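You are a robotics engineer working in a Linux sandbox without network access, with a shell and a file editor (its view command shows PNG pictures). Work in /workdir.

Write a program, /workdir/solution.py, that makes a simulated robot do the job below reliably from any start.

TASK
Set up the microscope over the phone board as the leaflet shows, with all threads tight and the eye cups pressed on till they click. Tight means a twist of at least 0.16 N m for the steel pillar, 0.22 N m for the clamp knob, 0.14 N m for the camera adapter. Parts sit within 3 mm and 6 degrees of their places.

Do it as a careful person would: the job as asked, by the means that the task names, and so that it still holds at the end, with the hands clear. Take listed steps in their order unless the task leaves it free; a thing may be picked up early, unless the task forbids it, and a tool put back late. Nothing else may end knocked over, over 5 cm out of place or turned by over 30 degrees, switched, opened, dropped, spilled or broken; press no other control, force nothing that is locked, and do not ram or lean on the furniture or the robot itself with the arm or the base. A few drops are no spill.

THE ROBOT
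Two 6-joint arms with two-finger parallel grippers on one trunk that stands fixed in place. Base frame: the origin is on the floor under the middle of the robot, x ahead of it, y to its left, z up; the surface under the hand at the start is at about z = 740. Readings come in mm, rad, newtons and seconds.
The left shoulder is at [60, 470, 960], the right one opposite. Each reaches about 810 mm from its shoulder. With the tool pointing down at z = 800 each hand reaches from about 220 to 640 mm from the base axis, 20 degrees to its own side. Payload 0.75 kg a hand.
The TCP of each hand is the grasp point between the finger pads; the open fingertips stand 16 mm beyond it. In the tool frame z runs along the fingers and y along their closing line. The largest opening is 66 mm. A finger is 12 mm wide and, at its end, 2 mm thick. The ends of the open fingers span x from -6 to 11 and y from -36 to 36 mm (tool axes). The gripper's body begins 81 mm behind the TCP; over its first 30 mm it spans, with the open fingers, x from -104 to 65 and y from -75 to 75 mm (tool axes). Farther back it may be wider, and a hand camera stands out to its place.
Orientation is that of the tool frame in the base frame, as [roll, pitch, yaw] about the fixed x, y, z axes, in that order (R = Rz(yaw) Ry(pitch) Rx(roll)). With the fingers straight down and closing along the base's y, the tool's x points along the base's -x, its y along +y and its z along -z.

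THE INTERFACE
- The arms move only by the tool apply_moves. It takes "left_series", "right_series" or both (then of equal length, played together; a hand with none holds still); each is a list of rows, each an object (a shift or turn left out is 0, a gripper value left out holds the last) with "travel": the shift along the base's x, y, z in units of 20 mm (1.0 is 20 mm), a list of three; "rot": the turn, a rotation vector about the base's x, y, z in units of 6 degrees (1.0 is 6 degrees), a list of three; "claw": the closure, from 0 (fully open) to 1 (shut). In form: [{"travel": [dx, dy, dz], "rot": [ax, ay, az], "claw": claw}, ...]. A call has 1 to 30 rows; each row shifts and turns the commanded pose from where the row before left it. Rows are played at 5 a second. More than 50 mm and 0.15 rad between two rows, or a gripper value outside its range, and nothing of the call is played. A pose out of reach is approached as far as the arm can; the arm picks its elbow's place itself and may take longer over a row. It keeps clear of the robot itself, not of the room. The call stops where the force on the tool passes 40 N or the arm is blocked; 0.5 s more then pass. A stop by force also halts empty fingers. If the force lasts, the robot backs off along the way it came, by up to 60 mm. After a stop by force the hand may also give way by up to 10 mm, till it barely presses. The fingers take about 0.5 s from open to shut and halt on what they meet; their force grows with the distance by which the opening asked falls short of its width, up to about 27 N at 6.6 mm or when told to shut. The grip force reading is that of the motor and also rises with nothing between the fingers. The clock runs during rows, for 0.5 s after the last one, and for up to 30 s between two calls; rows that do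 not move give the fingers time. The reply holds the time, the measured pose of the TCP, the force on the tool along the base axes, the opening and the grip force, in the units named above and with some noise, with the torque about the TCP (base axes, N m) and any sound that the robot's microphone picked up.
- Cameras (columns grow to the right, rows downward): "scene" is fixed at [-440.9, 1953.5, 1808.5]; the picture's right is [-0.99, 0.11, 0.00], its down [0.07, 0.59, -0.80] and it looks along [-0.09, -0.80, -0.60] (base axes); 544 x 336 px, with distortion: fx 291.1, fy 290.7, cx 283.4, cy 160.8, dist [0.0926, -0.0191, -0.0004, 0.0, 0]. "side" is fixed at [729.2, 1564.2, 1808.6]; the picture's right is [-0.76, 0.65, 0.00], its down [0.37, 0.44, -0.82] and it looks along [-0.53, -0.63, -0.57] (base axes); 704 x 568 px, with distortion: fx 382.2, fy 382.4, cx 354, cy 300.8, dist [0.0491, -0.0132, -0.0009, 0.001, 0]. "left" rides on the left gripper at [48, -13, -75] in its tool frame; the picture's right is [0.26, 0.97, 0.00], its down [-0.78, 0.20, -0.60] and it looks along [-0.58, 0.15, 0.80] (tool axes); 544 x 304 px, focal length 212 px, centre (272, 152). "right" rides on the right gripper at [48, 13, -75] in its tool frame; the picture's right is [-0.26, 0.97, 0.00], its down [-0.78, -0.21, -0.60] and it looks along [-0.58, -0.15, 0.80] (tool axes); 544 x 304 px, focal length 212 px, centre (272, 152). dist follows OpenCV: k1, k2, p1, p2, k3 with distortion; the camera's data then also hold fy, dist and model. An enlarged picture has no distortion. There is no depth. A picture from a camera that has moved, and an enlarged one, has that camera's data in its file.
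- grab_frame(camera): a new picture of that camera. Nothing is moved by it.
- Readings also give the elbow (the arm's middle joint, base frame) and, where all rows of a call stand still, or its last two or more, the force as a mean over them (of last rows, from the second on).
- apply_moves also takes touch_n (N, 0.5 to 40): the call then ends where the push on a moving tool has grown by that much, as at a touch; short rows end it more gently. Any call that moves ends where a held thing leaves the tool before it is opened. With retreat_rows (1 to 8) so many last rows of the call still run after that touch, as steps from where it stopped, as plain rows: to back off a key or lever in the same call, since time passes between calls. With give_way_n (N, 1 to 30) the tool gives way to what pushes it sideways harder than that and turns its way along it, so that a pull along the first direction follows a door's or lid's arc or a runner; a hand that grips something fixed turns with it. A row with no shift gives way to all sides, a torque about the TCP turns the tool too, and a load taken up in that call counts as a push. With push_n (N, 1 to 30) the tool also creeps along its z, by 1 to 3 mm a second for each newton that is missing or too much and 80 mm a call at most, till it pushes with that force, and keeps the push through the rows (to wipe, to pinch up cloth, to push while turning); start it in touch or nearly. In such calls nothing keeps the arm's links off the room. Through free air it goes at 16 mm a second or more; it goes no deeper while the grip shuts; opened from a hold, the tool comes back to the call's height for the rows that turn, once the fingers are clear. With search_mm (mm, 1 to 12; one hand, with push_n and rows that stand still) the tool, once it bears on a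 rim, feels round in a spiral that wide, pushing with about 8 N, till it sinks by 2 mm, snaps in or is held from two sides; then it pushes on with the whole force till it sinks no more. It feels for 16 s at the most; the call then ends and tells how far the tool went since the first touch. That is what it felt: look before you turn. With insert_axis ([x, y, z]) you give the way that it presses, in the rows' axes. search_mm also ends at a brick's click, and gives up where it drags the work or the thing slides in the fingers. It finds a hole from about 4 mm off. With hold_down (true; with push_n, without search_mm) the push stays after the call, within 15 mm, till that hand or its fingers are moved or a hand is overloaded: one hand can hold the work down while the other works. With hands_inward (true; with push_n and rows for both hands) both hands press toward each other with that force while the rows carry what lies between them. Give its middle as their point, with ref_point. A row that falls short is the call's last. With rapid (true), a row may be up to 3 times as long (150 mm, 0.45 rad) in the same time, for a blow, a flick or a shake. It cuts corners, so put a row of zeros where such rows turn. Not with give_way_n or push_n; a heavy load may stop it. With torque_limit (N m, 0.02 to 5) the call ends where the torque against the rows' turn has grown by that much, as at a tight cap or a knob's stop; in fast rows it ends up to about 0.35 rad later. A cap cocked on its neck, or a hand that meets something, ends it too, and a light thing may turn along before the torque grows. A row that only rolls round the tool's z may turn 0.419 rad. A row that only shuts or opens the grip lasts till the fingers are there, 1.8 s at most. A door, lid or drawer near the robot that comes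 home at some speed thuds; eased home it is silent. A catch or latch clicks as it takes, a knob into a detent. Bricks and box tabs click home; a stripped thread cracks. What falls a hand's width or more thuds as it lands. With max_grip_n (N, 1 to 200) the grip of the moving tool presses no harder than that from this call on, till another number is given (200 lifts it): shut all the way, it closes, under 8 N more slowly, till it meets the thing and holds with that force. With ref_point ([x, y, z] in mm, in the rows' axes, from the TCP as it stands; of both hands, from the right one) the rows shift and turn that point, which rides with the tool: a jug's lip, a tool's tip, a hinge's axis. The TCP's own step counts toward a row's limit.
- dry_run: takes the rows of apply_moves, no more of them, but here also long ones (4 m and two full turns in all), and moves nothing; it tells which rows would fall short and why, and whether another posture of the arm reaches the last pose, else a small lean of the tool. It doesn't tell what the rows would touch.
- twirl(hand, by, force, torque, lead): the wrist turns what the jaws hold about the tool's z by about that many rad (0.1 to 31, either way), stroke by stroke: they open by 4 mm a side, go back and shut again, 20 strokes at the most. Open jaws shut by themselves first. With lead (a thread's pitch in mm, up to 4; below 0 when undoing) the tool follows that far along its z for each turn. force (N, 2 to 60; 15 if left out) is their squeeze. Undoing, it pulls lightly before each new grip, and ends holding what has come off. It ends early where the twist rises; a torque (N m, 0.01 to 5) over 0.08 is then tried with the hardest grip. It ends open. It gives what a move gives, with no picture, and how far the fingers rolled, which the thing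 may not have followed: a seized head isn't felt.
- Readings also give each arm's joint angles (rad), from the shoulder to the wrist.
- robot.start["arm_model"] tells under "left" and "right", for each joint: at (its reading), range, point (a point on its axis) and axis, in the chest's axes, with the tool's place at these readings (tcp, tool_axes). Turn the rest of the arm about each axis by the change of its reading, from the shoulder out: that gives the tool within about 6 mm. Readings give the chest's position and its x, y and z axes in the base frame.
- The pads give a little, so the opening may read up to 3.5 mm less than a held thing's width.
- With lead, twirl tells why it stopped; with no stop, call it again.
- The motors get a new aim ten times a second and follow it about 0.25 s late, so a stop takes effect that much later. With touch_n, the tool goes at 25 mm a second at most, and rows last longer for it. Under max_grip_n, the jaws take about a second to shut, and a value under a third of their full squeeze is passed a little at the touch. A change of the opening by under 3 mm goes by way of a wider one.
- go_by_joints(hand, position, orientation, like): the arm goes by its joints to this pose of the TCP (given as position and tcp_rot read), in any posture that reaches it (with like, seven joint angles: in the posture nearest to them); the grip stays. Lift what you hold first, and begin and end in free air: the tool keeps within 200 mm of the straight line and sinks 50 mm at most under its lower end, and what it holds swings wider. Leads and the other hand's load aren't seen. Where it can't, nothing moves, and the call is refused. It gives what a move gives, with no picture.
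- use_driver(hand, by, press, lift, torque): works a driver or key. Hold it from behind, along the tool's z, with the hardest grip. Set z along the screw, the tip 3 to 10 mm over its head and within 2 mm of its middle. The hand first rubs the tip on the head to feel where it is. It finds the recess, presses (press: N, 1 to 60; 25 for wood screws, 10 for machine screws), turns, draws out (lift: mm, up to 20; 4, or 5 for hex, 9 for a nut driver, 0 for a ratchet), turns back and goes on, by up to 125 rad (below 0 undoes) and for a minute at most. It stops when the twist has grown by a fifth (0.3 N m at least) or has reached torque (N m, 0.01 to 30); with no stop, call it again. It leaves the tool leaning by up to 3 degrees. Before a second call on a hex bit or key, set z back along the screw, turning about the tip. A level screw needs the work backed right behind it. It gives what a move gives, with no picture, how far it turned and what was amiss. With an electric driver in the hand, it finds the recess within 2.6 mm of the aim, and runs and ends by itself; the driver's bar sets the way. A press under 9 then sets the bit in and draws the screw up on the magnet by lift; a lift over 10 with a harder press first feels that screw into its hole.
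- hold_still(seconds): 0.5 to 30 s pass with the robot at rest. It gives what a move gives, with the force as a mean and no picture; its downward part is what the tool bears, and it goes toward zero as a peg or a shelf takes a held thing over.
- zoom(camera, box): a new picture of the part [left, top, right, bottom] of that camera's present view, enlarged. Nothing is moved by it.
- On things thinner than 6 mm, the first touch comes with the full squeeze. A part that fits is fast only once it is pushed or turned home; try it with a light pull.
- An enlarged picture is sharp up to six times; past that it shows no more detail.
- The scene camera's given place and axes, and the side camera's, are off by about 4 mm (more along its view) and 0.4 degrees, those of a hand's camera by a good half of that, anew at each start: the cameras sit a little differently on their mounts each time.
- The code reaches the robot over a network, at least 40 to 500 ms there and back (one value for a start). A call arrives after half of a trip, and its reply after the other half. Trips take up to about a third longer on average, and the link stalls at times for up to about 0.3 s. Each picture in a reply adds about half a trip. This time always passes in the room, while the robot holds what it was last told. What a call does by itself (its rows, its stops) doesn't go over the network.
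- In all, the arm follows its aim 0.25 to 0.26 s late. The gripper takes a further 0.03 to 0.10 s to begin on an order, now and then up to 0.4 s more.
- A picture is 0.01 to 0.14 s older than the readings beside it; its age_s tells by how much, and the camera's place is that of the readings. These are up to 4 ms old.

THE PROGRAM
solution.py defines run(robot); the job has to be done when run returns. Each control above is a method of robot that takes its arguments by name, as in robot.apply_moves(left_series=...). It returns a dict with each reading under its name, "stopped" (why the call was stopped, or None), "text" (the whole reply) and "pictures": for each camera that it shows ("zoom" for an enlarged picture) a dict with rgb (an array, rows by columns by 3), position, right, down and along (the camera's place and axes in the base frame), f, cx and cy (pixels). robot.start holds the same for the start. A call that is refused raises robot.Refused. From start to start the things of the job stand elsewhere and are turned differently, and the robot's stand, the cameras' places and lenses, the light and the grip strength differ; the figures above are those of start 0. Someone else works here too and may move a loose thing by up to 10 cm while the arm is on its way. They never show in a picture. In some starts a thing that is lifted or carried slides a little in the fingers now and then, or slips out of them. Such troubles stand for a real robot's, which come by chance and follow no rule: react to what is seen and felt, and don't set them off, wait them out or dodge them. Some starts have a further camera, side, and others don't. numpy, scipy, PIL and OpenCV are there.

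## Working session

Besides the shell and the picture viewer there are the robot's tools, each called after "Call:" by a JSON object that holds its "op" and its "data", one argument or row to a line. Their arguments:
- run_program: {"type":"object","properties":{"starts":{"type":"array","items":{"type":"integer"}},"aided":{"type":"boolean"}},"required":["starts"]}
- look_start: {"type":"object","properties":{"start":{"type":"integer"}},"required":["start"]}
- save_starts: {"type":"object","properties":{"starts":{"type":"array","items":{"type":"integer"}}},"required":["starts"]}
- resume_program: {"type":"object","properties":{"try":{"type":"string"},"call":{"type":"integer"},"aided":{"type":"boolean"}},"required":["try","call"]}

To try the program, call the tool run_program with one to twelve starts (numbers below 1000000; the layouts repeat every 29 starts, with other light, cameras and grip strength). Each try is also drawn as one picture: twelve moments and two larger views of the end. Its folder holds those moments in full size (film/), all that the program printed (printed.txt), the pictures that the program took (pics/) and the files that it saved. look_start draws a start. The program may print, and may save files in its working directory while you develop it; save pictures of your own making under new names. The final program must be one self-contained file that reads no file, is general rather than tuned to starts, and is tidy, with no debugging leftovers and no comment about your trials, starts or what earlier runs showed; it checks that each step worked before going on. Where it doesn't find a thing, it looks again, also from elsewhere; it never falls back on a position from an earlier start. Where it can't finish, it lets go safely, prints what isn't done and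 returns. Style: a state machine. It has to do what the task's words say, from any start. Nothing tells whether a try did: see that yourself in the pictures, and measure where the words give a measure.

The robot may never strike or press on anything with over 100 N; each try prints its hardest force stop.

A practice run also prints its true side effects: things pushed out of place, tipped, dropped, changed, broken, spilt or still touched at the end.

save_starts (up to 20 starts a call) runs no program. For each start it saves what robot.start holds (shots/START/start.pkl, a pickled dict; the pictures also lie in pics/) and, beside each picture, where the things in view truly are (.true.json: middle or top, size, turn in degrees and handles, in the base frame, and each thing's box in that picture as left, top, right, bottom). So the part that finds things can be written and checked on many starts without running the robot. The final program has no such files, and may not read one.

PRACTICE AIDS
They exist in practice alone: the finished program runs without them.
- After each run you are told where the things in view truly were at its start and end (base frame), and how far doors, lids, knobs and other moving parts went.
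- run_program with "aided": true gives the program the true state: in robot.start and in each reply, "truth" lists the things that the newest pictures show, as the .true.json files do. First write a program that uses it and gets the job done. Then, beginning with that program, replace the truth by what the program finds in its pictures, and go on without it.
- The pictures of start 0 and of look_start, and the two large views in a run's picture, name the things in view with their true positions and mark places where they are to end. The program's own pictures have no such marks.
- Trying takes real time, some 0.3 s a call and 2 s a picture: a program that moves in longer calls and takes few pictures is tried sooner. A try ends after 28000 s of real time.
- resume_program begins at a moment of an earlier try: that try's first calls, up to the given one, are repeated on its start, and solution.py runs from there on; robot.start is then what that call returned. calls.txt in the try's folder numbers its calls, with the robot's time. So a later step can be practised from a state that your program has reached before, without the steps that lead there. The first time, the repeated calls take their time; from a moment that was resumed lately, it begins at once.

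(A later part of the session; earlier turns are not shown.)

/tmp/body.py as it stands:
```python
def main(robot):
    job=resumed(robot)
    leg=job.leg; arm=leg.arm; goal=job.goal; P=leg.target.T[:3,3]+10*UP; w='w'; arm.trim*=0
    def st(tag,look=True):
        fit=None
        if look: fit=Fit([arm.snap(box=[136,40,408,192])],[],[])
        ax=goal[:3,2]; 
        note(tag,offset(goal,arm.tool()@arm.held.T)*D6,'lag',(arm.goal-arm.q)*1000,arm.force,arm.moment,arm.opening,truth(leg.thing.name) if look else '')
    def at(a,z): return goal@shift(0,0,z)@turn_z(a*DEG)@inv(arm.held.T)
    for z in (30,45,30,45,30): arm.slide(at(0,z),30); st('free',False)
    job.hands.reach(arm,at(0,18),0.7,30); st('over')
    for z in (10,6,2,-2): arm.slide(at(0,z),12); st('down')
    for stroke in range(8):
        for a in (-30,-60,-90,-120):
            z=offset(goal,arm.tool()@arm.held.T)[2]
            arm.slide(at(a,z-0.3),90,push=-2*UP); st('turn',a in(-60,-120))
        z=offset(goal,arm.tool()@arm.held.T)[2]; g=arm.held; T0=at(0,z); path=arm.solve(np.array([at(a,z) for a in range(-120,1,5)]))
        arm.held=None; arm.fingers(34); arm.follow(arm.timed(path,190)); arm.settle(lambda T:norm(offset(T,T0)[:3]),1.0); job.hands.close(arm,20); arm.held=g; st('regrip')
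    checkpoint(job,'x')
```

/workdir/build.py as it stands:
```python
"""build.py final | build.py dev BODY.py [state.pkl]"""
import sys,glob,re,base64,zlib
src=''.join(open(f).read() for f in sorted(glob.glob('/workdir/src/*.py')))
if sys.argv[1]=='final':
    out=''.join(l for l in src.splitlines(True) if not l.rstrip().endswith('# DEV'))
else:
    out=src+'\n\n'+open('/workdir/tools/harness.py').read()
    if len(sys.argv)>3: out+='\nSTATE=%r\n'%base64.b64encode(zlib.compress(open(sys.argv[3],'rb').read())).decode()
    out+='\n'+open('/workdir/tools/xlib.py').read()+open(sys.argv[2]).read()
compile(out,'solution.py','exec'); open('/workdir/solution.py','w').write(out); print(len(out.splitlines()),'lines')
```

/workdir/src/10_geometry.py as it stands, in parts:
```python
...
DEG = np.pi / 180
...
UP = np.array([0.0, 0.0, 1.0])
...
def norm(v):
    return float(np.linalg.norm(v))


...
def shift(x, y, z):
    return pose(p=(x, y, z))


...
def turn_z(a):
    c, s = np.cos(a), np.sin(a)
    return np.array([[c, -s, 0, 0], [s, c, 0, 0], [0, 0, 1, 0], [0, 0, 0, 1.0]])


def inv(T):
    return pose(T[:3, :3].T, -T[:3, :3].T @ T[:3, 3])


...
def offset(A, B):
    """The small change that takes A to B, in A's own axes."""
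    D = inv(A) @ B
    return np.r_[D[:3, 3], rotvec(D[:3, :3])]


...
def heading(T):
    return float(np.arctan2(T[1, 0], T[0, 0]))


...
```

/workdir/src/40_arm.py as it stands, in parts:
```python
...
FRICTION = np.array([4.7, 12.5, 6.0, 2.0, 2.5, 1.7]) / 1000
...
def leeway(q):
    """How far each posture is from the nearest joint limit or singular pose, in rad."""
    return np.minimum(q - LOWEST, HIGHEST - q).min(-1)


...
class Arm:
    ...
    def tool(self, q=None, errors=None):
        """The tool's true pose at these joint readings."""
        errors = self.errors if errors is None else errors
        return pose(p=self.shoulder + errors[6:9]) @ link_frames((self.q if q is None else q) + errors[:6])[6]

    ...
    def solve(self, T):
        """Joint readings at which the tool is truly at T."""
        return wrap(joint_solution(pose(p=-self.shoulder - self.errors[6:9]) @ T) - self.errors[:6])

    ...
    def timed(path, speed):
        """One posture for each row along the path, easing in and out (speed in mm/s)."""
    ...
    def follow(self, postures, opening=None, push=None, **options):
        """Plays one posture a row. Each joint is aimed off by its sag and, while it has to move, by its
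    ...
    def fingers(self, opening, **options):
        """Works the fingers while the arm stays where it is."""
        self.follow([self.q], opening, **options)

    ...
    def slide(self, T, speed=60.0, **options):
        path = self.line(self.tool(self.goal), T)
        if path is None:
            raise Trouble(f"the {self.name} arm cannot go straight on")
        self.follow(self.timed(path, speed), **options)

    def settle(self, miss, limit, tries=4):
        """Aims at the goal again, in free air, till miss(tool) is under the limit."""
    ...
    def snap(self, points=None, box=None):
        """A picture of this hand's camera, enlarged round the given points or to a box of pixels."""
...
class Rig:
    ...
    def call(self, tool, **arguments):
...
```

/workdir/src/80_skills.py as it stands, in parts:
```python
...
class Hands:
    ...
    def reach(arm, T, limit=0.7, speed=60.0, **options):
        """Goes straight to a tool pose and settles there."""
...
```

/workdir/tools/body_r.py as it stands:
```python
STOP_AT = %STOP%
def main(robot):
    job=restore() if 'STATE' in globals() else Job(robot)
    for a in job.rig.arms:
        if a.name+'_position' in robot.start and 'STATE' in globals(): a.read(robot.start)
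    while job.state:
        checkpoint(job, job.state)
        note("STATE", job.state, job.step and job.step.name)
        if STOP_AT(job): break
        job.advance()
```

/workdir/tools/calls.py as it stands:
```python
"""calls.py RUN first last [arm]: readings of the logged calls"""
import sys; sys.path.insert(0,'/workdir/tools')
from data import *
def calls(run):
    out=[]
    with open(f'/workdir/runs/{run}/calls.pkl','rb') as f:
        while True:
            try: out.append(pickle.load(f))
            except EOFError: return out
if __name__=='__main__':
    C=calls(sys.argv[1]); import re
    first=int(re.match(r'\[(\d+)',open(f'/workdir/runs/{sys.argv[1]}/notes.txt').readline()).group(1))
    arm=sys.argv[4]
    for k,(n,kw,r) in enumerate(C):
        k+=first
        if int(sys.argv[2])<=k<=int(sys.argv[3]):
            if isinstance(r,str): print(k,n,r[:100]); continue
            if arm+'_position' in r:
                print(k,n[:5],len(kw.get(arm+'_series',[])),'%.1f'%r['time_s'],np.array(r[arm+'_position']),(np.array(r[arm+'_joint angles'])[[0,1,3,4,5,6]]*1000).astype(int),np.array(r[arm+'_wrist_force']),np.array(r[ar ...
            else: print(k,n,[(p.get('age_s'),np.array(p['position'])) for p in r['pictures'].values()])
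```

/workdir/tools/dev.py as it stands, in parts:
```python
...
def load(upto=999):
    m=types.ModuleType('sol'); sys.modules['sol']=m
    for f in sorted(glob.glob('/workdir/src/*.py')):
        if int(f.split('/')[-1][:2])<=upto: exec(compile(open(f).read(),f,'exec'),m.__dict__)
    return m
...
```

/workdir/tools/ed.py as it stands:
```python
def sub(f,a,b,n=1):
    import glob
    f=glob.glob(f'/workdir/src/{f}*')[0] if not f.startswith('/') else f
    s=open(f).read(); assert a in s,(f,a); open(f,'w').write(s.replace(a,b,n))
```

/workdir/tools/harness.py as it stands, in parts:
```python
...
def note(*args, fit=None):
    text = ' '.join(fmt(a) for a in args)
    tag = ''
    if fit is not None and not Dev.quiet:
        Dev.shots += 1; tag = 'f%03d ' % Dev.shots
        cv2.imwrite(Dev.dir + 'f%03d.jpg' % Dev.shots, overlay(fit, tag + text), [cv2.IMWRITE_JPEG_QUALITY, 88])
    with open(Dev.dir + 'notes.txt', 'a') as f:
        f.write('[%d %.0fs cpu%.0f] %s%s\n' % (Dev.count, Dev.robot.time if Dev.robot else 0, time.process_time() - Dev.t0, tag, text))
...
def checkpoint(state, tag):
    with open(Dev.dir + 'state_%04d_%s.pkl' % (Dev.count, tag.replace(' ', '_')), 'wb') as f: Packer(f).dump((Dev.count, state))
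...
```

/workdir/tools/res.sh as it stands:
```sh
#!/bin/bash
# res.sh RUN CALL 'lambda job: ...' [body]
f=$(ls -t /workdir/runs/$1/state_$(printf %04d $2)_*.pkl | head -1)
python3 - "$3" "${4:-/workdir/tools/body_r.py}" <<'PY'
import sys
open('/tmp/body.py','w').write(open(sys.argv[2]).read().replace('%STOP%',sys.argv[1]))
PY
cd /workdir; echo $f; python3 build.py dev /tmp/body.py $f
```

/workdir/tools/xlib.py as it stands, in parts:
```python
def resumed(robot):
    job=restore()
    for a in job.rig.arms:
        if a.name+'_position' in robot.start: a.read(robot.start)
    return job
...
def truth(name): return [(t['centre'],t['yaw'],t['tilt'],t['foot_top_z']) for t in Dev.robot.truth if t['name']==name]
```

View /workdir/leaflet_a.png

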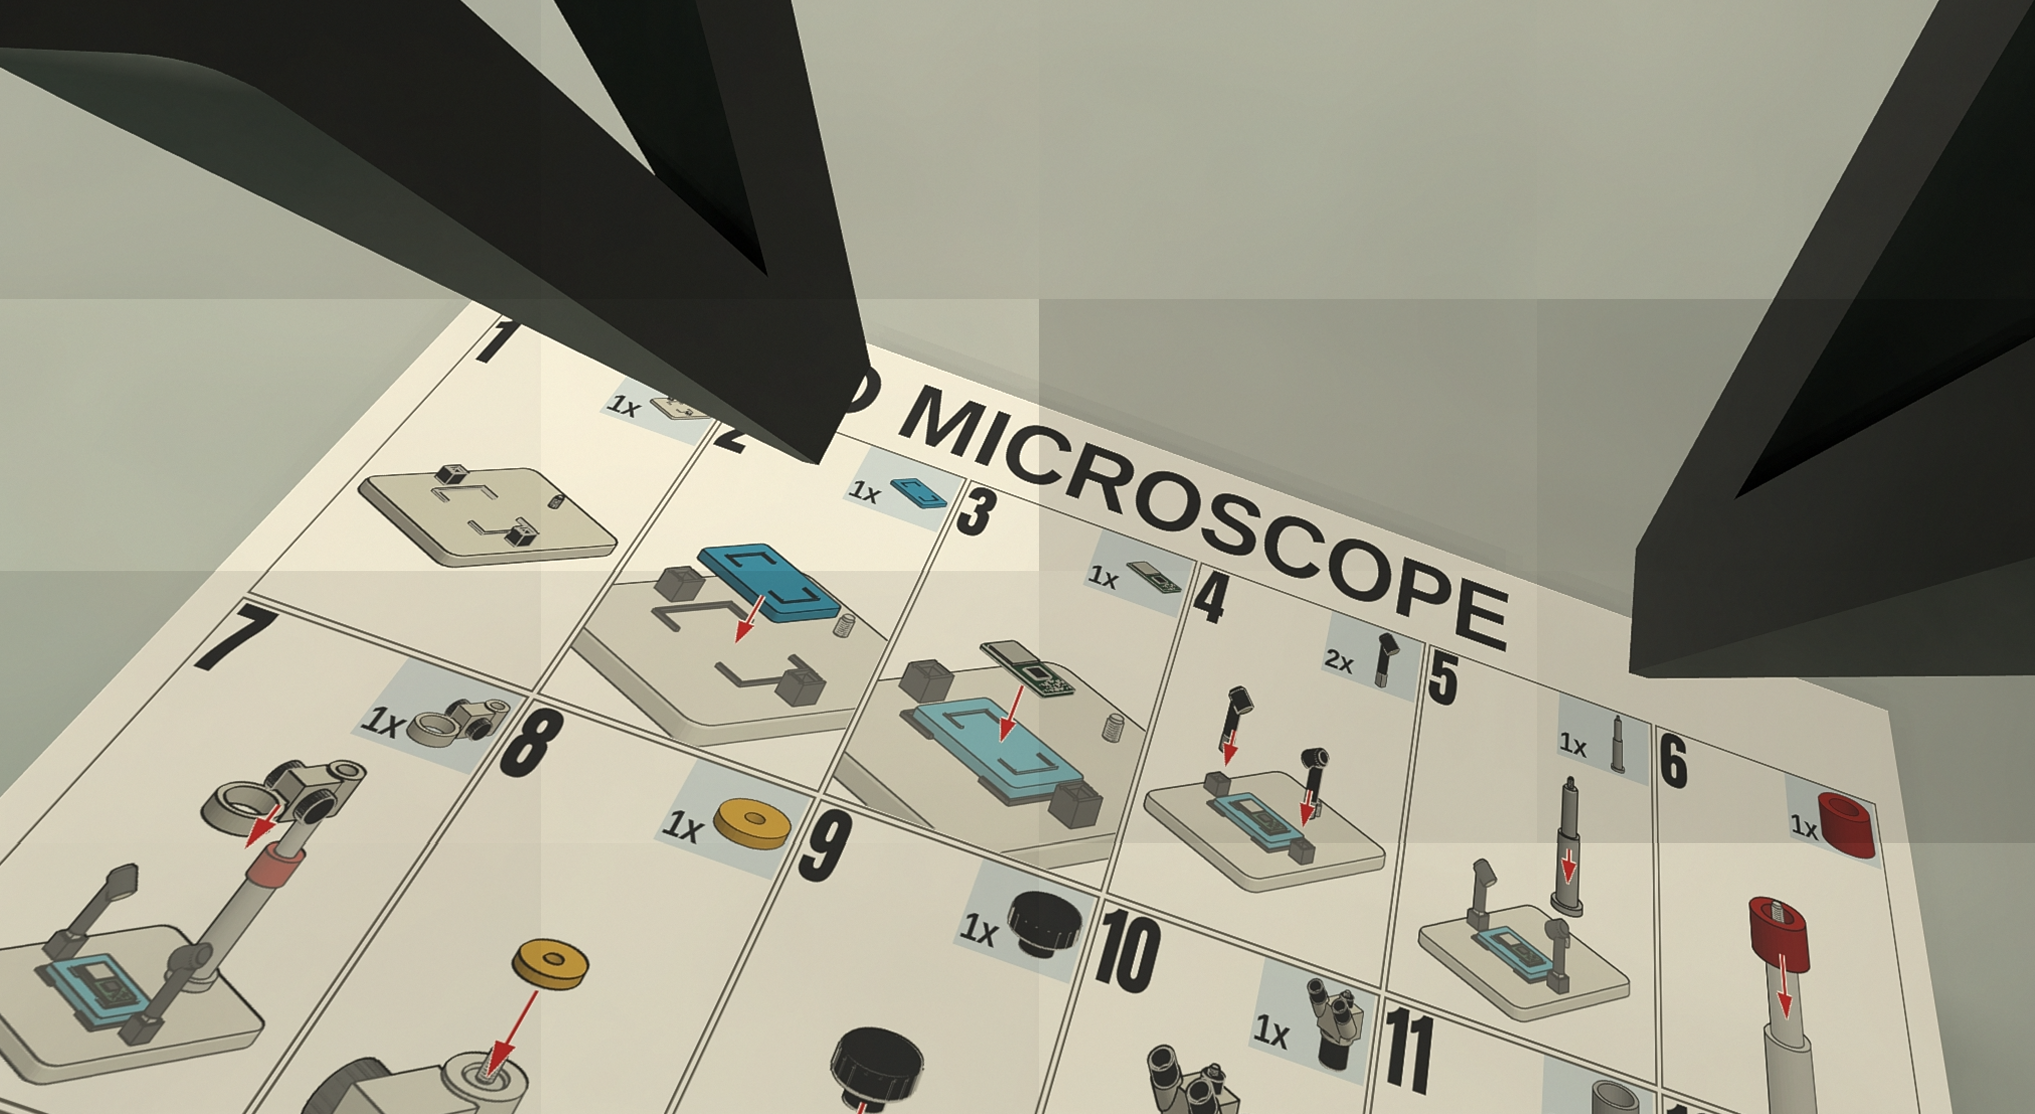

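View /workdir/leaflet_b.png

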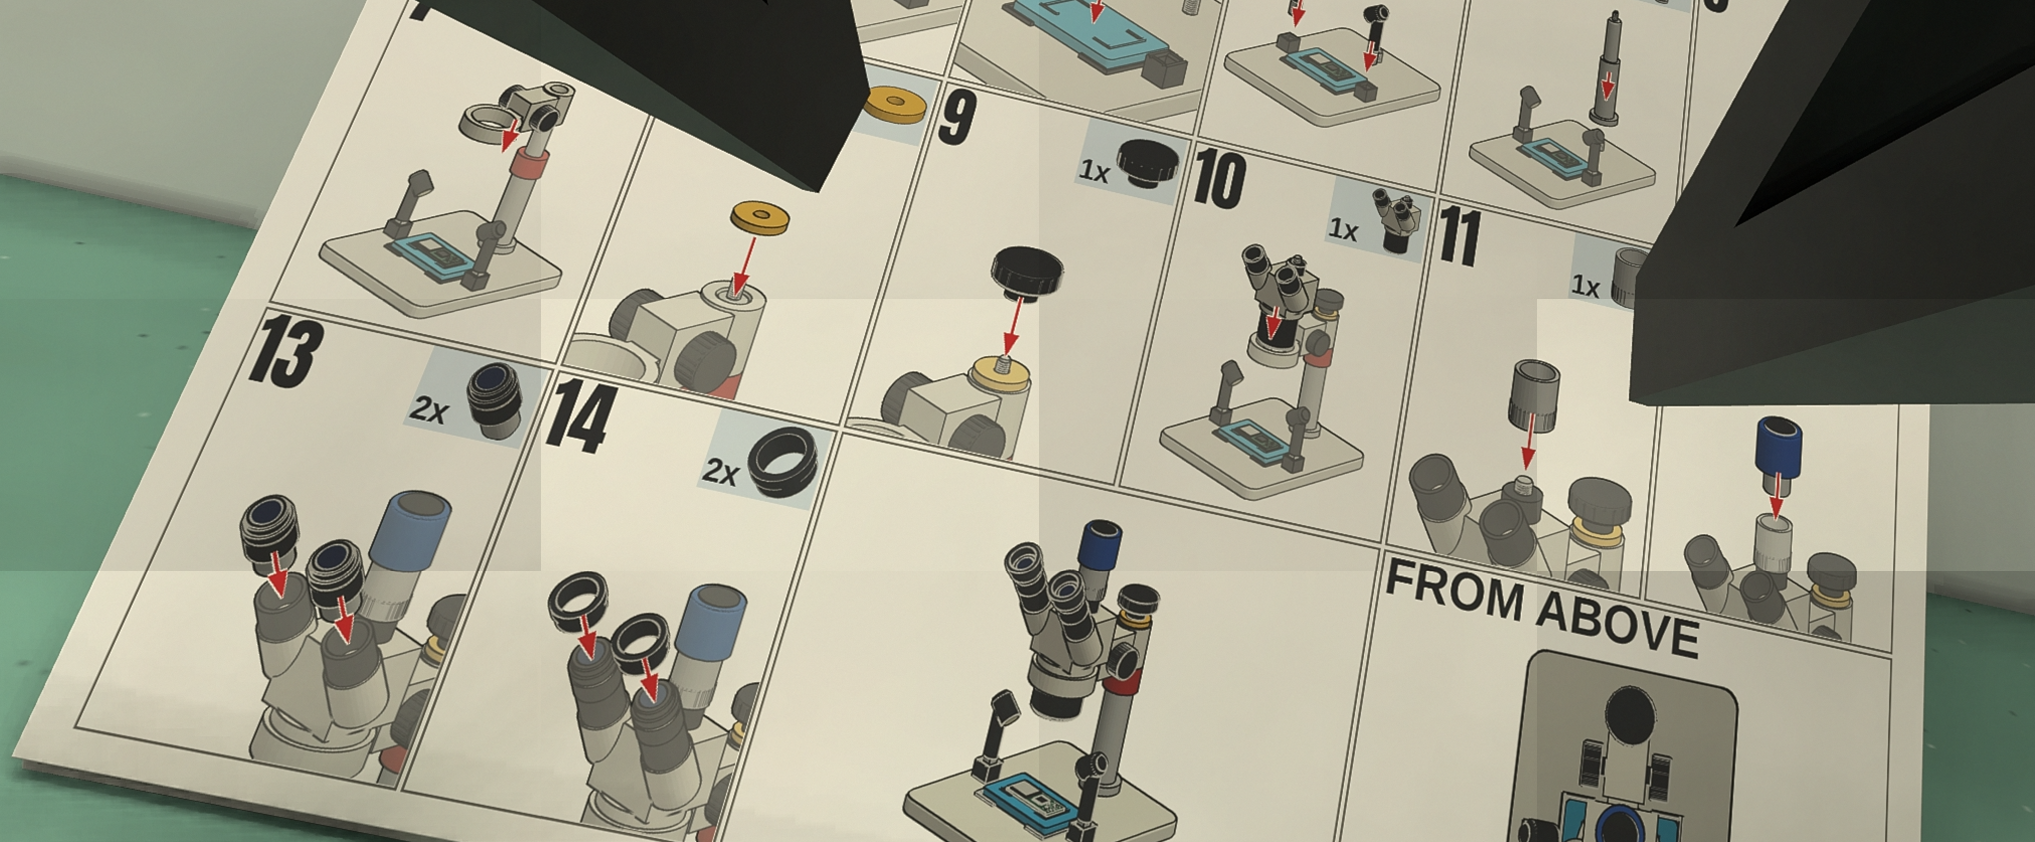

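```bash
cd /workdir && cat tools/track.py tools/data.py; cat runs/022_start13/notes.txt | cut -c1-260; tail -25 runs/019_start13/notes.txt | cut -c1-220; python3 tools/calls.py 019_start13 322 343 right
```

```text
import sys; sys.path.insert(0,'/workdir/tools')
from calls import *
def track(run,name):
    "per apply_moves call: aim path, reading"
    side=1 if name=='left' else -1; sh=np.array([60,470*side,960.]); A=None; out=[]
    for k,(n,kw,r) in enumerate(calls(run)):
        if isinstance(r,str) or name+'_position' not in r: continue
        T=pose(Rotation.from_euler('xyz',r[name+'_tcp_rot']).as_matrix(),r[name+'_position']); q=joint_solution(pose(p=-sh)@T)
        if n=='go_by_joints' and kw['hand']==name: A=pose(Rotation.from_euler('xyz',kw['orientation']).as_matrix(),kw['position']); continue
        if n=='apply_moves' and name+'_series' in kw and A is not None:
            path=[joint_solution(pose(p=-sh)@A)]
            for row in kw[name+'_series']:
                A=pose(rotation(np.array(row['rot'])*6*DEG)@A[:3,:3],A[:3,3]+20*np.array(row['travel'])); path.append(joint_solution(pose(p=-sh)@A))
            out.append(dict(k=k,path=np.array(path),q=q,open=r[name+'_grip_width'],grip=r[name+'_grip_force'],stopped=r['stopped']))
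    return out
if __name__=='__main__':
    for d in track(sys.argv[1],sys.argv[2]):
        if int(sys.argv[3])<=d['k']<=int(sys.argv[4]):
            a=d['path'][-1]; print(d['k'],len(d['path'])-1,'move',((a-d['path'][0])*1000).astype(int),'err',((d['q']-a-sag(d['q']))*1000).round(1),d['open'])
import sys; sys.path.insert(0,'/workdir/tools')
from dev import *
S=load(); globals().update({k:v for k,v in vars(S).items() if not k.startswith('__')})
S.note=lambda *a,**k:None
class FakeRobot:
    def __init__(s,n): s.start=pickle.load(open(f'/workdir/shots/{n}/start.pkl','rb'))
def dataset(run):
    D=pickle.load(open(f'/workdir/runs/{run}/data.pkl','rb')); rig=Rig(FakeRobot(int(run.split('start')[1])))
    for a in rig.arms: a.errors=D['errors'][a.name].copy(); a.given_mount=D['mount'][a.name]
    return D,rig
def pic(v,rig):
    a=getattr(rig,v['arm']); d=dict(rgb=cv2.imdecode(v['rgb'],1),f=v['f'],cx=v['centre'][0]+0.5,cy=v['centre'][1]+0.5)
    p=Picture(d,a.tool(v['q'])@a.mount(),finger_bodies(inv(a.mount()),v['opening']),a.tint); p.q=v['q']; p.tool=a.tool(v['q']); p.arm=a
    return p

exec(open('/workdir/tools/harness.py').read().split('def fmt')[0])
[338 578s cpu0] free [-2.68 -0.38 21.93  0.24  0.52 -0.  ] lag [  2.03 -10.94  -1.9    1.7    1.83   4.08] [ 6.   2.4 -6.2] [-0.07  0.07  0.03] 19.70 
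[339 579s cpu0] free [-2.75  1.2  35.23  0.53  0.68  0.4 ] lag [  2.13 -16.82   4.8   -0.15  -7.67   6.16] [-0.5  0.1 -7.6] [ 0.04 -0.08 -0.03] 19.70 
[340 581s cpu0] free [-1.75 -3.86 28.57 -0.4   0.24 -0.33] lag [ 2.1  -2.9   2.72  8.77  4.85 -2.62] [ 2.2  0.1 -2.3] [-0.1   0.06  0.02] 19.70 
[341 583s cpu0] free [-3.01 -0.71 37.4   0.07  0.7   0.14] lag [  1.2  -10.83   0.95   6.73  -1.24   3.03] [ 0.6  1.6 -6.8] [ 0.01 -0.07 -0.03] 19.70 
[342 585s cpu0] free [-1.35 -2.53 30.7  -0.32  0.18  0.05] lag [ 1.96 -1.69  7.09  6.97 -3.87 -0.82] [ 1.2  0.1 -1.8] [-0.09  0.06  0.01] 19.70 
[348 590s cpu0] over [-1.27  0.63 16.01  0.08  0.19  0.22] lag [ 0.8  -1.29 -2.63 -0.46 -2.3   4.66] [-1.7 -2.  -6.9] [-0.01  0.01 -0.05] 19.70 [([591.0, -67.0, 860.0], 119.0, 1, [773.0, 947.0])]
[350 592s cpu0] down [ 0.47 -1.69 14.13 -0.22 -0.16 -0.13] lag [ 0.76  3.63  5.63  3.46 -2.36 -5.16] [ 0.9  0.1 -2.2] [-0.13 -0.02 -0.07] 19.70 [([593.0, -66.0, 858.0], 119.0, 1, [771.0, 945.0])]
[352 594s cpu0] down [-0.31 -0.55  7.16 -0.04  0.04 -0.08] lag [ 0.37  1.12  2.13  3.07 -1.65 -3.82] [-0.6 -0.2 -3.5] [ 0.01 -0.04  0.01] 19.70 [([593.0, -66.0, 851.0], 119.0, 0, [764.0, 937.0])]
[354 596s cpu0] down [ 0.41 -1.9   6.78 -0.19 -0.14 -0.25] lag [ 0.79  4.29  6.77  5.51 -2.87 -9.34] [ 0.4 -0.7 -0.5] [-0.17  0.19 -0.01] 19.70 [([593.0, -66.0, 851.0], 119.0, 0, [764.0, 937.0])]
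[356 598s cpu0] down [ 1.54 -2.17  6.73 -0.21 -0.54 -0.08] lag [ 2.52  8.17  9.31 -0.75 -7.53 -5.26] [-8.6 -6.5  2.8] [ 0.05 -0.15 -0.08] 19.70 [([593.0, -66.0, 851.0], 119.0, 0, [764.0, 937.0])]
[357 600s cpu0] turn [  0.24  -1.61   6.19   0.08  -0.15 -29.62] lag [  5.03  -4.27   6.06 -20.52  -3.54  24.89] [ 2.5 -1.1  4.3] [-0.08  0.17  0.03] 19.70 
[359 603s cpu0] turn [  0.12  -1.44   6.16   0.31  -0.27 -59.56] lag [  6.66   3.44  -6.33 -13.01  14.54  15.11] [ 2.3 -0.7 -2.5] [ 0.04 -0.08  0.06] 19.70 [([593.0, -66.0, 850.0], 60.0, 0, [764.0, 937.0])]
[360 605s cpu0] turn [ -0.13  -2.53   6.1   -0.05  -0.09 -89.28] lag [  4.78  11.29 -22.37  -0.5   20.82   5.26] [-0.4 -4.2 -1.5] [-0.04  0.04  0.15] 19.70 
[360 605s cpu0] Traceback (most recent call last):   File "solution.py", line 2161, in run     try: main(Logged(robot))          ~~~~^^^^^^^^^^^^^^^   File "solution.py", line 2199, in main     arm.slide(at(a,z-0.3),90,push=-2*UP); st('turn',a in(-60,-120))   
[295 510s cpu45] STATE take spot lamp
[298 519s cpu45] f078 table spot lamp 0.79 [ 0.37  4.31 -0.67  2.42 -0.14  5.58]
[306 529s cpu45] close 12.40 13.80 26.80
[308 530s cpu45] f079 hand spot lamp 0.79 [-0.37  0.46  0.13  0.8   0.7   0.73] open 12.40
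[308 530s cpu45] STATE hover spot lamp
[310 537s cpu46] f080 hand spot lamp 0.77 [ 0.19  0.25  0.15  0.04 -0.55  0.01] open 12.50
[310 537s cpu46] f081 stand base 0.87 arm [ 0.54 -0.22  0.03 -0.05 -0.06 -0.07] play [-0.11 -0.06 -0.   -0.03 -0.08  0.  ]
[310 537s cpu46] STATE put spot lamp
[316 545s cpu46] peck 0 [0. 0.] 0.28 [-0.26 -0.06 17.73] [-0.91 -0.12  9.04] [-2.3 -2.3  2.4] 12.50
[317 547s cpu46] sink -5 [-0.81 -0.74  1.37] [-6.  -4.7  8.6] 12.40
[317 547s cpu46] STATE release spot lamp
[322 552s cpu46] f082 stand spot lamp 0.83 arm [-1.09  0.08  0.65  0.72  0.96 -0.29] play [-0.67  0.81  0.81  0.78  0.81 -0.27]
[322 552s cpu46] TRUTH [('spot lamp', [503.0, -3.0, 798.0], -90.0, 0, [758.0, 839.0]), ('spot lamp', [503.0, -126.0, 798.0], 93.0, 0, [758.0, 839.0])]
[322 552s cpu46] STATE plan spot lamp
[322 552s cpu46] plan steel pillar right tilt 45 hold 9 total 4.24 pick 0.56 put 3.27 stop 0 [595.64 -63.05 758.  ]
[322 552s cpu46] STATE take steel pillar
[324 558s cpu47] f083 table steel pillar 0.68 [-0.17 -0.19 -1.26 -0.06 -0.06  0.  ]
[333 569s cpu47] close 19.60 19.90 27.30
[335 571s cpu47] f084 hand steel pillar 0.72 [ 0.73  0.05 -0.39  0.13 -0.32 -0.  ] open 19.60
[335 571s cpu47] STATE hover steel pillar
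[337 576s cpu47] f085 hand steel pillar 0.70 [-1.15  0.39 -0.17  0.15  0.51 -0.  ] open 19.60
[337 576s cpu47] f086 stand base 0.00 arm [-1.29  0.81  1.02  0.1   0.13  0.01] play [ 0.  0.  0.  0.  0. -0.]
[337 576s cpu47] STATE put steel pillar
[343 584s cpu47] peck 0 [0. 0.] 0.67 [ 0.18 -0.65 14.59] [ 2.73 -1.08 14.53] [-0.1 -0.2  5.4] 19.60
[343 584s cpu47] STATE screw steel pillar
322 zoom [(0.018, array([ 416.6, -134.1,  905.3]))]
323 apply 24 558.5 [409.7 102.8 898.2] [1022  757 1129    2  504 -117] [-3.3 -5.5  1.4] [-0.1  -0.03  0.03] 37.3 0.0 
324 zoom [(0.034, array([358.2,  32. , 919.4]))]
325 apply 4 560.5 [416.3 116.6 880.3] [1026  841 1033  -10  513 -101] [-3.8 -7.2  0.4] [ 0.06 -0.06  0.02] 37.3 0.1 
326 apply 1 561.4 [417.1 118.9 881.4] [1028  848 1016  -10  520  -98] [-4.1 -7.5  0.2] [ 0.01 -0.06  0.06] 37.3 0.0 
327 apply 5 563.1 [425.9 133.7 866. ] [1028  948  876   -9  560  -98] [-4.1 -8.7 -0.5] [ 0.03 -0.09  0.04] 37.3 0.1 
328 apply 1 564.0 [425.9 134.2 865.5] [1028  948  883   -9  550  -96] [ 4.6  5.8 -1.9] [ 0.04 -0.1   0.03] 37.3 0.0 
329 apply 1 564.9 [426.  132.7 864.1] [1028  942  897  -19  538  -91] [ 5.   8.1 -1.4] [-0.04  0.07  0.04] 37.3 0.1 
330 apply 1 565.9 [423.8 133.3 864.3] [1028  941  901    0  539  -99] [ 1.9  4.7 -2.7] [ 0.03 -0.01 -0.02] 37.3 0.0 
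331 apply 1 566.8 [423.7 133.4 865.1] [1028  941  897    2  543 -103] [-2.5 -4.7 -0.3] [ 0.07  0.   -0.01] 37.3 0.1 
332 apply 1 567.9 [424.3 133.1 865.6] [1026  941  895    2  546 -103] [-3.5 -5.1 -1.3] [ 0.   -0.02  0.02] 21.6 0.1 
333 apply 2 569.3 [424.6 133.  865.8] [1026  941  894    2  548 -103] [-3.2 -5.3  0.2] [ 0.13 -0.04 -0.02] 19.6 27.3 
334 apply 5 571.0 [422.5 129.6 871.6] [1028  932  876   -3  606 -101] [-0.4  0.9 -6.5] [0.04 0.   0.01] 19.6 27.2 
335 zoom [(0.032, array([371.5,  59.8, 894.9]))]
336 apply 20 576.4 [589.3 -70.  902.5] [  503   894   838   620   976 -1122] [-0.7 -0.9 -2.6] [0.   0.06 0.05] 19.6 27.1 
337 zoom [(0.047, array([ 558.8, -151.1,  927.1]))]
338 apply 4 578.4 [591.4 -68.  897.8] [  501   897   859   653   939 -1154] [1.2 0.2 1.8] [-0.17  0.18  0.03] 19.6 27.5 
339 apply 1 579.3 [591.7 -67.1 897.7] [  501   897   862   661   932 -1159] [5.5 2.1 3.5] [-0.1  -0.09 -0.02] 19.6 27.4 
340 apply 1 580.2 [589.6 -66.9 897.6] [  501   897   862   663   942 -1169] [ 4.7  0.9 -0.8] [ 0.03 -0.28 -0.08] 19.6 26.7 
341 apply 1 581.1 [589.  -67.1 897.8] [  501   897   860   663   946 -1169] [ 0.4 -0.5 -1.9] [ 0.06 -0.25 -0.01] 19.6 27.3 
342 apply 1 582.0 [588.4 -64.7 897.9] [  506   897   860   656   937 -1162] [ 5.2  1.8 -1.7] [-0.1   0.04  0.07] 19.6 26.8 
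343 apply 6 584.0 [588.8 -63.3 897.8] [  508   895   867   667   927 -1168] [-0.1 -0.2  5.4] [-0.16  0.09  0.06] 19.6 27.8 
```

```bash
cd /workdir && PYTHONPATH=tools python3 - <<'EOF'
from ed import sub
sub('25','WEIGHTS = {"steel pillar": 4.0,','WEIGHTS = {"steel pillar": 7.5,')
sub('40','''        rest = self.q
        for first''','''        rest, friction = self.q, FRICTION * (1 + 0.055 * norm(load[0]))
        for first''')
sub('40','+ FRICTION * way + pressing','+ friction * way + pressing')
EOF
cat > tools/body_x1.py <<'EOF'
def main(robot):
    job=resumed(robot)
    leg=job.leg; arm=leg.arm; goal=job.goal; arm.trim*=0; grip=arm.held
    def st(tag,look=True):
        if look: arm.snap(box=[136,40,408,192])
        note(tag,offset(goal,arm.tool()@grip.T)*D6,'lag',(arm.goal-arm.q)*1000,arm.force,arm.moment,arm.opening,truth(leg.thing.name) if look else '')
    def at(a,z): return goal@shift(0,0,z)@turn_z(a*DEG)@inv(grip.T)
    def here():
        D=inv(goal)@arm.tool()@grip.T; return heading(D)/DEG,D[2,3]
    for z in (30,45,30,45,30): arm.slide(at(0,z),30); st('free',False)
    job.hands.reach(arm,at(0,18),0.7,30); st('over')
    for z in (10,5): arm.slide(at(0,z),12); st('down')
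    A=np.arange(-176,177,4); q=arm.solve(np.array([at(a,5) for a in A])); good=leeway(q)>0.1
    i=j=44
    while i>0 and good[i-1]: i-=1
    while j<88 and good[j+1]: j+=1
    lo,hi=A[i],A[j]; note('range',lo,hi)
    def path(a,b,z): return arm.solve(np.array([at(x,z) for x in np.linspace(a,b,30)]))
    start=0; limit=0.3; stops=0
    for stroke in range(34):
        z=here()[1]
        try:
            arm.follow(arm.timed(path(start,lo,z-0.2),120),push=-1*UP,torque_limit=limit); st('turn %d'%stroke)
        except Blocked as e:
            st('STOP %d %.2f'%(stroke,limit)); stops+=1
            job.rig.call('apply_moves',right_series=[{}]*5); st('zero rows')
            if stops==2: checkpoint(job,'tight')
            if stops>=2: limit+=0.15
            if stops==6: break
        a=here()[0]
        arm.held=None; arm.fingers(32); arm.follow(arm.timed(path(a,hi,3),190)); T0=at(hi,3); m=arm.settle(lambda T:norm(offset(T,T0)[:3]),1.5,2)
        before=arm.tool(); arm.fingers(0); arm.held=grip; start=hi; st('regrip %.1f'%m,False)
    checkpoint(job,'x')
EOF
tools/res.sh 019_start13 337 'lambda j: False' tools/body_x1.py
```

```text
/workdir/runs/019_start13/state_0337_put.pkl
2216 lines
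```

Call:
{"op": "resume_program", "data": {
  "try": "019_start13",
  "call": 337,
  "aided": true
}}

```text
start 13: the program ran to its end; ended at 849 s after 124 calls; force stops 0; side effects: none; picture: runs/023_start13/film.png
truly, at the start (base frame, mm): stage mat middle [352.0, 154.0, 745.0], turned 82.0 degrees; phone board middle [375.0, 278.0, 754.0], turned -101.0 degrees; red collar middle [673.0, -97.0, 752.0], turned 99.0 degrees; focus arm middle [556.0, 264.0, 760.0], turned 122.0 degrees; brass washer middle [292.0, 324.0, 742.0], turned -131.0 degrees; microscope head middle [619.0, -254.0, 804.0], turned -23.0 degrees; eyepiece middle [289.0, -12.0, 765.0], turned -113.0 degrees; eyepiece middle [434.0, -328.0, 765.0], turned -163.0 degrees; blue camera middle [463.0, -419.0, 767.0], turned -148.0 degrees; spot lamp middle [351.0, -398.0, 748.0], turned -63.0 degrees; spot lamp middle [504.0, -497.0, 748.0], turned 43.0 degrees; steel pillar middle [428.0, 134.0, 826.0], turned 103.0 degrees; clamp knob middle [445.0, 382.0, 751.0], turned 57.0 degrees; eye cup middle [355.0, -201.0, 748.0], turned -65.0 degrees; eye cup middle [425.0, -224.0, 748.0], turned 154.0 degrees; camera adapter middle [500.0, -350.0, 757.0], turned 64.0 degrees
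truly, at the end (base frame, mm): stage mat middle [499.0, -84.0, 763.0], turned 79.0 degrees; phone board middle [498.0, -86.0, 769.0], turned -101.0 degrees; red collar middle [673.0, -97.0, 752.0], turned 99.0 degrees; focus arm middle [556.0, 264.0, 760.0], turned 122.0 degrees; brass washer middle [292.0, 324.0, 742.0], turned -131.0 degrees; microscope head middle [619.0, -254.0, 804.0], turned -23.0 degrees; eyepiece middle [289.0, -12.0, 765.0], turned -113.0 degrees; eyepiece middle [434.0, -328.0, 765.0], turned -163.0 degrees; blue camera middle [463.0, -419.0, 767.0], turned -148.0 degrees; spot lamp middle [511.0, -24.0, 798.0], turned -101.0 degrees; spot lamp middle [486.0, -144.0, 798.0], turned 81.0 degrees; steel pillar middle [587.0, -102.0, 845.0], turned 79.0 degrees; clamp knob middle [445.0, 382.0, 751.0], turned 57.0 degrees; eye cup middle [355.0, -201.0, 748.0], turned -65.0 degrees; eye cup middle [425.0, -224.0, 748.0], turned 154.0 degrees; camera adapter middle [500.0, -350.0, 757.0], turned 64.0 degrees
ise Trouble(f"{tool} was refused: {reason}") from None
<run_path>.Trouble: apply_moves was refused: row 1 steps farther than a row can; nothing moved
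```

```bash
cd /workdir && cat runs/023_start13/notes.txt | cut -c1-250
```

```text
[338 578s cpu0] free [ 0.5  -1.34 31.82 -0.29 -0.1  -0.14] lag [-0.51  2.6   0.34  2.69  3.46 -1.54] [ 1.7  0.1 -6.5] [-0.08  0.04  0.01] 19.70 
[339 579s cpu0] free [ 1.95 -1.29 47.14 -0.53 -0.27  0.31] lag [-1.35  0.09  4.71 -0.84  1.68  7.37] [ 0.  -0.4 -7.8] [ 0.06 -0.03 -0.02] 19.70 
[340 581s cpu0] free [ 2.64 -3.62 34.5  -0.42 -0.46 -0.28] lag [ 0.52 -2.93 16.8   2.28  0.28 -6.33] [ 0.8  0.7 -2.1] [-0.09  0.07  0.03] 19.70 
[341 583s cpu0] free [ 0.77 -1.38 47.62 -0.57 -0.21  0.15] lag [-0.83  6.19 -4.77  0.09  5.72  7.52] [ 0.4  0.  -7.6] [ 0.03 -0.06  0.  ] 19.70 
[342 584s cpu0] free [ 2.13 -3.28 34.29 -0.64 -0.47 -0.1 ] lag [ 0.15  2.87  4.87 -0.36  5.76  3.03] [ 1.2  1.2 -1.8] [-0.04  0.08  0.06] 19.70 
[348 590s cpu0] over [-0.02  0.04 19.26 -0.03  0.    0.24] lag [ 0.48 -0.42  5.08  0.75 -6.15  0.76] [-8.5 -4.8 -4.2] [ 0.07 -0.06 -0.05] 19.70 [([592.0, -65.0, 863.0], 119.0, 1, [776.0, 950.0])]
[350 592s cpu0] down [-0.21 -1.12 11.9  -0.12  0.02  0.05] lag [ 0.96 -0.12  6.84  3.81 -5.02 -3.05] [ 5.2  1.1 -3. ] [-0.14 -0.04 -0.04] 19.70 [([593.0, -66.0, 856.0], 119.0, 1, [769.0, 943.0])]
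[352 594s cpu0] down [ 0.5  -1.18  6.47  0.02 -0.01 -0.32] lag [ -0.01  -1.76   8.27   5.08  -1.39 -10.75] [-2.2  0.5 -8.8] [ 0.14 -0.13 -0.03] 19.70 [([593.0, -66.0, 851.0], 119.0, 0, [764.0, 938.0])]
[352 594s cpu0] range -88 12
[354 599s cpu0] turn 0 [  1.11  -1.84   6.53   0.18  -0.18 -87.92] lag [ 2.98 -6.49 13.65 -4.1   0.25  6.24] [-1.5 -4.8 -4.1] [-0.09  0.1   0.1 ] 19.70 [([593.0, -66.0, 850.0], 31.0, 0, [764.0, 937.0])]
[359 609s cpu0] regrip 1.4 [-2.05 -2.02  1.89 -0.13  0.34 11.98] lag [ 1.88  2.56 -4.49  0.16  3.83  3.96] [6.6 4.3 1.7] [-0.17  0.17  0.05] 19.20 
[361 613s cpu0] turn 1 [  0.41  -0.04   1.6    0.26   0.33 -87.94] lag [  2.4  -11.96  26.49 -11.44 -11.23  16.33] [-7.7 -9.  -3.1] [0.1  0.06 0.07] 19.20 [([593.0, -66.0, 850.0], -71.0, 0, [763.0, 936.0])]
[366 623s cpu0] regrip 3.0 [-0.85 -1.87 -0.02 -0.18  0.23 11.7 ] lag [ 1.02  1.36 -2.84  1.33  6.56  1.87] [0.8 0.7 0.8] [ 0.08 -0.11 -0.04] 19.50 
[368 628s cpu0] turn 2 [  0.16  -1.13  -0.48   0.35  -0.06 -87.78] lag [ 4.36  4.81 -8.9  -5.27 10.66  2.16] [-2.4 -5.9 -3.3] [-0.02  0.01  0.08] 19.30 [([593.0, -66.0, 850.0], -171.0, 0, [763.0, 936.0])]
[371 636s cpu0] regrip 1.2 [-1.82 -1.87  2.21 -0.12  0.23 12.1 ] lag [ 2.06 -3.4   4.66 -1.4   1.54  6.41] [ 3.9  2.4 -0.9] [ 0.11 -0.01  0.01] 19.50 
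[373 643s cpu0] turn 3 [ -0.72  -0.62   1.84   0.11   0.25 -87.28] lag [  4.36   9.48 -17.29  -6.03  14.84  10.72] [-3.2 -6.1 -3.9] [-0.21 -0.17  0.09] 19.50 [([593.0, -67.0, 849.0], 88.0, 0, [763.0, 936.0])]
[376 650s cpu0] regrip 0.5 [-0.72 -1.8   2.79 -0.25  0.15 11.69] lag [ 1.17  1.16 -3.32 -0.01  7.63  8.03] [ 6.6  4.3 -0.5] [ 0.08 -0.1   0.02] 19.40 
[378 656s cpu0] turn 4 [  0.03  -1.98   2.43   0.33  -0.21 -87.92] lag [  5.05   5.1  -10.06  -3.11  11.79  -1.45] [-4.  -7.2 -4.2] [-0.2  -0.08  0.03] 19.70 [([593.0, -67.0, 849.0], -12.0, 0, [762.0, 935.0])]
[383 665s cpu0] regrip 2.4 [-0.83 -1.46  1.75 -0.07 -0.27 11.89] lag [ 5.    2.4  -6.53 -5.78  9.65  4.38] [10.7  5.9  1.3] [-0.16 -0.02  0.04] 19.40 
[385 670s cpu0] turn 5 [ -1.08  -1.44   1.35   0.5    0.13 -87.82] lag [  7.21   7.7  -12.59  -9.51  11.19   5.02] [-3.5 -7.9 -6. ] [-0.02 -0.01  0.12] 19.40 [([593.0, -68.0, 848.0], -113.0, 0, [762.0, 935.0])]
[388 677s cpu0] regrip 0.5 [-0.53 -1.81  2.72 -0.17 -0.06 11.6 ] lag [ 2.09 -1.54  0.95 -2.59  3.5   2.  ] [6.3 2.6 1. ] [-0.11 -0.05  0.05] 19.40 
[390 682s cpu0] turn 6 [ -1.2   -2.41   2.47   0.49  -0.03 -87.75] lag [  8.5   11.79 -21.08  -7.34  17.91   2.15] [-4.5 -8.7 -6. ] [ 0.03 -0.12  0.09] 19.40 [([593.0, -68.0, 848.0], 146.0, 0, [761.0, 934.0])]
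[393 690s cpu0] regrip 0.9 [-1.25 -1.54  3.41 -0.07  0.07 11.67] lag [ 1.82 -0.27  0.44 -2.23  3.42  1.96] [-3.9 -0.7  0.4] [ 0.16 -0.2  -0.05] 19.40 
[395 695s cpu0] turn 7 [ -1.85  -2.26   3.06   0.4    0.2  -87.71] lag [  8.69   8.89 -14.92  -9.26  13.14   8.09] [-3.6 -7.5 -0.2] [-0.15  0.03  0.08] 19.60 [([593.0, -68.0, 847.0], 47.0, 0, [761.0, 934.0])]
[398 703s cpu0] regrip 0.3 [-0.79 -1.86  2.91 -0.19  0.22 11.91] lag [ 0.71  0.83 -2.11  1.    5.34  3.14] [-4.5 -2.7 -1. ] [ 0.16 -0.05  0.02] 19.20 
[400 708s cpu0] turn 8 [ -1.63  -2.77   2.3    0.55   0.31 -87.71] lag [ 10.57   2.53  -1.88 -14.75   8.68  15.3 ] [-3.8 -7.2 -3.1] [0.05 0.   0.1 ] 19.60 [([593.0, -68.0, 847.0], -54.0, 0, [760.0, 934.0])]
[403 716s cpu0] regrip 1.2 [ 1.28 -1.54  7.97 -0.23 -0.2  11.68] lag [ 2.22 -2.26 15.42 -1.34 -6.57 -2.14] [-6.3 -1.8 -0.1] [ 0.09 -0.1  -0.01] 19.40 
[405 720s cpu0] turn 9 [ -1.72  -4.93   7.39   0.34  -0.08 -87.89] lag [11.16  2.62 -5.22 -6.77 12.85  6.92] [-3.9 -8.4 -3.5] [-0.04 -0.07  0.08] 19.50 [([593.0, -69.0, 847.0], -153.0, 0, [760.0, 933.0])]
[408 728s cpu0] regrip 1.4 [-0.24 -1.74  4.22 -0.28  0.03 11.89] lag [ 2.22 -1.92  3.18 -0.28  1.44  4.65] [-5.8 -0.9  0.6] [ 0.18 -0.21  0.04] 19.30 
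[410 733s cpu1] turn 10 [ -1.89  -4.46   3.37   0.55  -0.23 -88.1 ] lag [ 11.36   9.7  -19.79  -5.34  18.79  -3.41] [-2.9 -7.9  0.6] [ 0.04 -0.11  0.11] 19.30 [([593.0, -69.0, 846.0], 106.0, 0, [760.0, 933.0])]
[413 741s cpu1] regrip 0.8 [ 0.77 -1.48  3.34 -0.21 -0.08 11.81] lag [ 1.53 -1.52  2.57 -1.03  2.97  5.97] [-5.5 -2.6  0.1] [ 0.09 -0.25  0.04] 19.30 
[415 746s cpu1] turn 11 [ -2.98  -5.85   3.04   0.06  -0.01 -87.94] lag [11.63  2.09 -4.28 -3.37 10.48  8.42] [-2.8 -7.9 -0.8] [-0.18 -0.01  0.08] 19.30 [([593.0, -69.0, 846.0], 5.0, 0, [759.0, 932.0])]
[420 755s cpu1] regrip 2.1 [ 0.91 -1.26  3.97 -0.24 -0.25 12.05] lag [ 2.98 -4.22  7.43  0.61  0.71  0.01] [ 1.   1.2 -0.5] [ 0.09 -0.18  0.01] 19.50 
[422 760s cpu1] turn 12 [ -2.61  -5.7    3.57   0.58  -0.25 -88.44] lag [13.24  4.82 -8.62 -6.36 11.62 -2.51] [-1.5 -7.4 -2.5] [-0.03  0.01  0.09] 19.50 [([592.0, -70.0, 845.0], -95.0, 0, [759.0, 932.0])]
[425 768s cpu1] regrip 1.2 [-1.2  -1.74  4.31 -0.24  0.04 11.68] lag [  0.93   6.48 -11.97   0.46  10.35   5.97] [-1.2  0.1  1. ] [ 0.05 -0.11 -0.04] 19.30 
[427 773s cpu1] turn 13 [ -3.38  -4.74   3.83   0.24   0.02 -88.22] lag [ 11.05   5.42 -10.31  -4.09   9.27   2.01] [-4.2 -8.5 -2.3] [-0.01 -0.06  0.09] 19.40 [([592.0, -70.0, 845.0], 163.0, 0, [758.0, 931.0])]
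[430 780s cpu1] regrip 0.6 [-0.54 -1.45  3.82 -0.09  0.17 12.  ] lag [ 0.18 -6.87 16.25  6.77 -6.94 -4.03] [-7.6 -4.5 -2.2] [ 0.12 -0.19 -0.05] 19.50 
[432 786s cpu1] turn 14 [ -3.77  -5.37   3.69  -0.02  -0.16 -88.37] lag [  9.74   6.32 -13.3    2.82   9.08  -4.03] [-5.3 -8.5 -2.2] [-0.06 -0.01  0.23] 19.60 [([592.0, -70.0, 845.0], 95.0, 0, [758.0, 931.0])]
[435 793s cpu1] regrip 1.4 [-0.07 -1.42  4.34 -0.27 -0.08 11.93] lag [ 2.   -0.94  0.85 -1.75  2.26  4.31] [-0.4  1.2 -0.3] [ 0.03 -0.09 -0.14] 19.60 
[437 799s cpu1] turn 15 [-11.91 -16.37   6.25  -0.13  -0.1  -89.27] lag [30.15  3.85 -1.93  0.04  4.47  7.22] [-3.3 -9.2 -3.8] [-0.05 -0.08  0.19] 16.20 [([590.0, -78.0, 845.0], 89.0, 0, [758.0, 931.0])]
[441 808s cpu1] regrip 1.1 [ 0.8   0.63  5.9   0.05 -0.27 12.47] lag [ -0.58  -6.41  18.39  -0.7  -12.73  -0.03] [-4.7 -1.7  0.2] [ 0.01 -0.1  -0.13] 16.10 
[443 813s cpu1] turn 16 [-17.82 -23.91   7.86  -0.59   0.11 -89.96] lag [41.86 -9.94 23.95  1.69 -8.72 19.02] [ -3.1 -11.7  -4.5] [-0.02 -0.07  0.3 ] 13.90 [([589.0, -83.0, 845.0], 85.0, 0, [758.0, 931.0])]
[448 823s cpu1] regrip 2.2 [-0.75  1.82 -2.03  0.26  0.3  12.19] lag [-1.28 -3.96 -0.55 -1.06 -2.98  4.41] [-9.3 -3.5  0.1] [ 0.21 -0.08  0.05] 14.90 
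[450 828s cpu1] turn 17 [-27.44 -29.44  -0.58  -0.96   0.74 -90.46] lag [55.65  4.   -4.06  4.22 -3.27 20.73] [ -5.2 -14.6  -3. ] [ 0.08 -0.1   0.4 ] 12.90 [([587.0, -91.0, 845.0], 82.0, 0, [758.0, 931.0])]
[455 838s cpu1] regrip 8.3 [ 4.12  3.21 10.61 -0.22 -0.22 13.09] lag [ -7.22  -3.45   6.76   1.23 -11.58  -3.87] [-14.2  -7.7  -0.2] [ 0.13 -0.12 -0.24] 12.30 
[456 845s cpu1] REPLY apply_moves stopped in row 19 (right hand): the torque grew by the amount asked; the commanded pose is now the measured one stopped in row 19 (right hand): the torque grew by the amount asked; the commanded pose is now the measu
[457 845s cpu1] STOP 18 0.30 [-38.04 -42.79  12.46  -1.33   0.73 -87.85] lag [0. 0. 0. 0. 0. 0.] [2.4 4.5 3.1] [ 0.05  0.14 -0.06] 10.40 [([587.0, -102.0, 845.0], 79.0, 0, [758.0, 931.0])]
[459 847s cpu1] zero rows [-37.96 -42.68  12.57  -1.34   0.73 -87.74] lag [ 0.01  1.89 -3.35  0.    2.45  0.45] [3.23 4.76 2.88] [ 0.02  0.06 -0.11] 10.40 [([587.0, -102.0, 845.0], 79.0, 0, [758.0, 931.0])]
[461 848s cpu1] REFUSED apply_moves row 1 steps farther than a row can; nothing moved
[461 848s cpu1] Traceback (most recent call last):   File "solution.py", line 2161, in run     try: main(Logged(robot))          ~~~~^^^^^^^^^^^^^^^   File "solution.py", line 2214, in main     arm.held=None; arm.fingers(32); arm.follow(arm.timed(pat
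```

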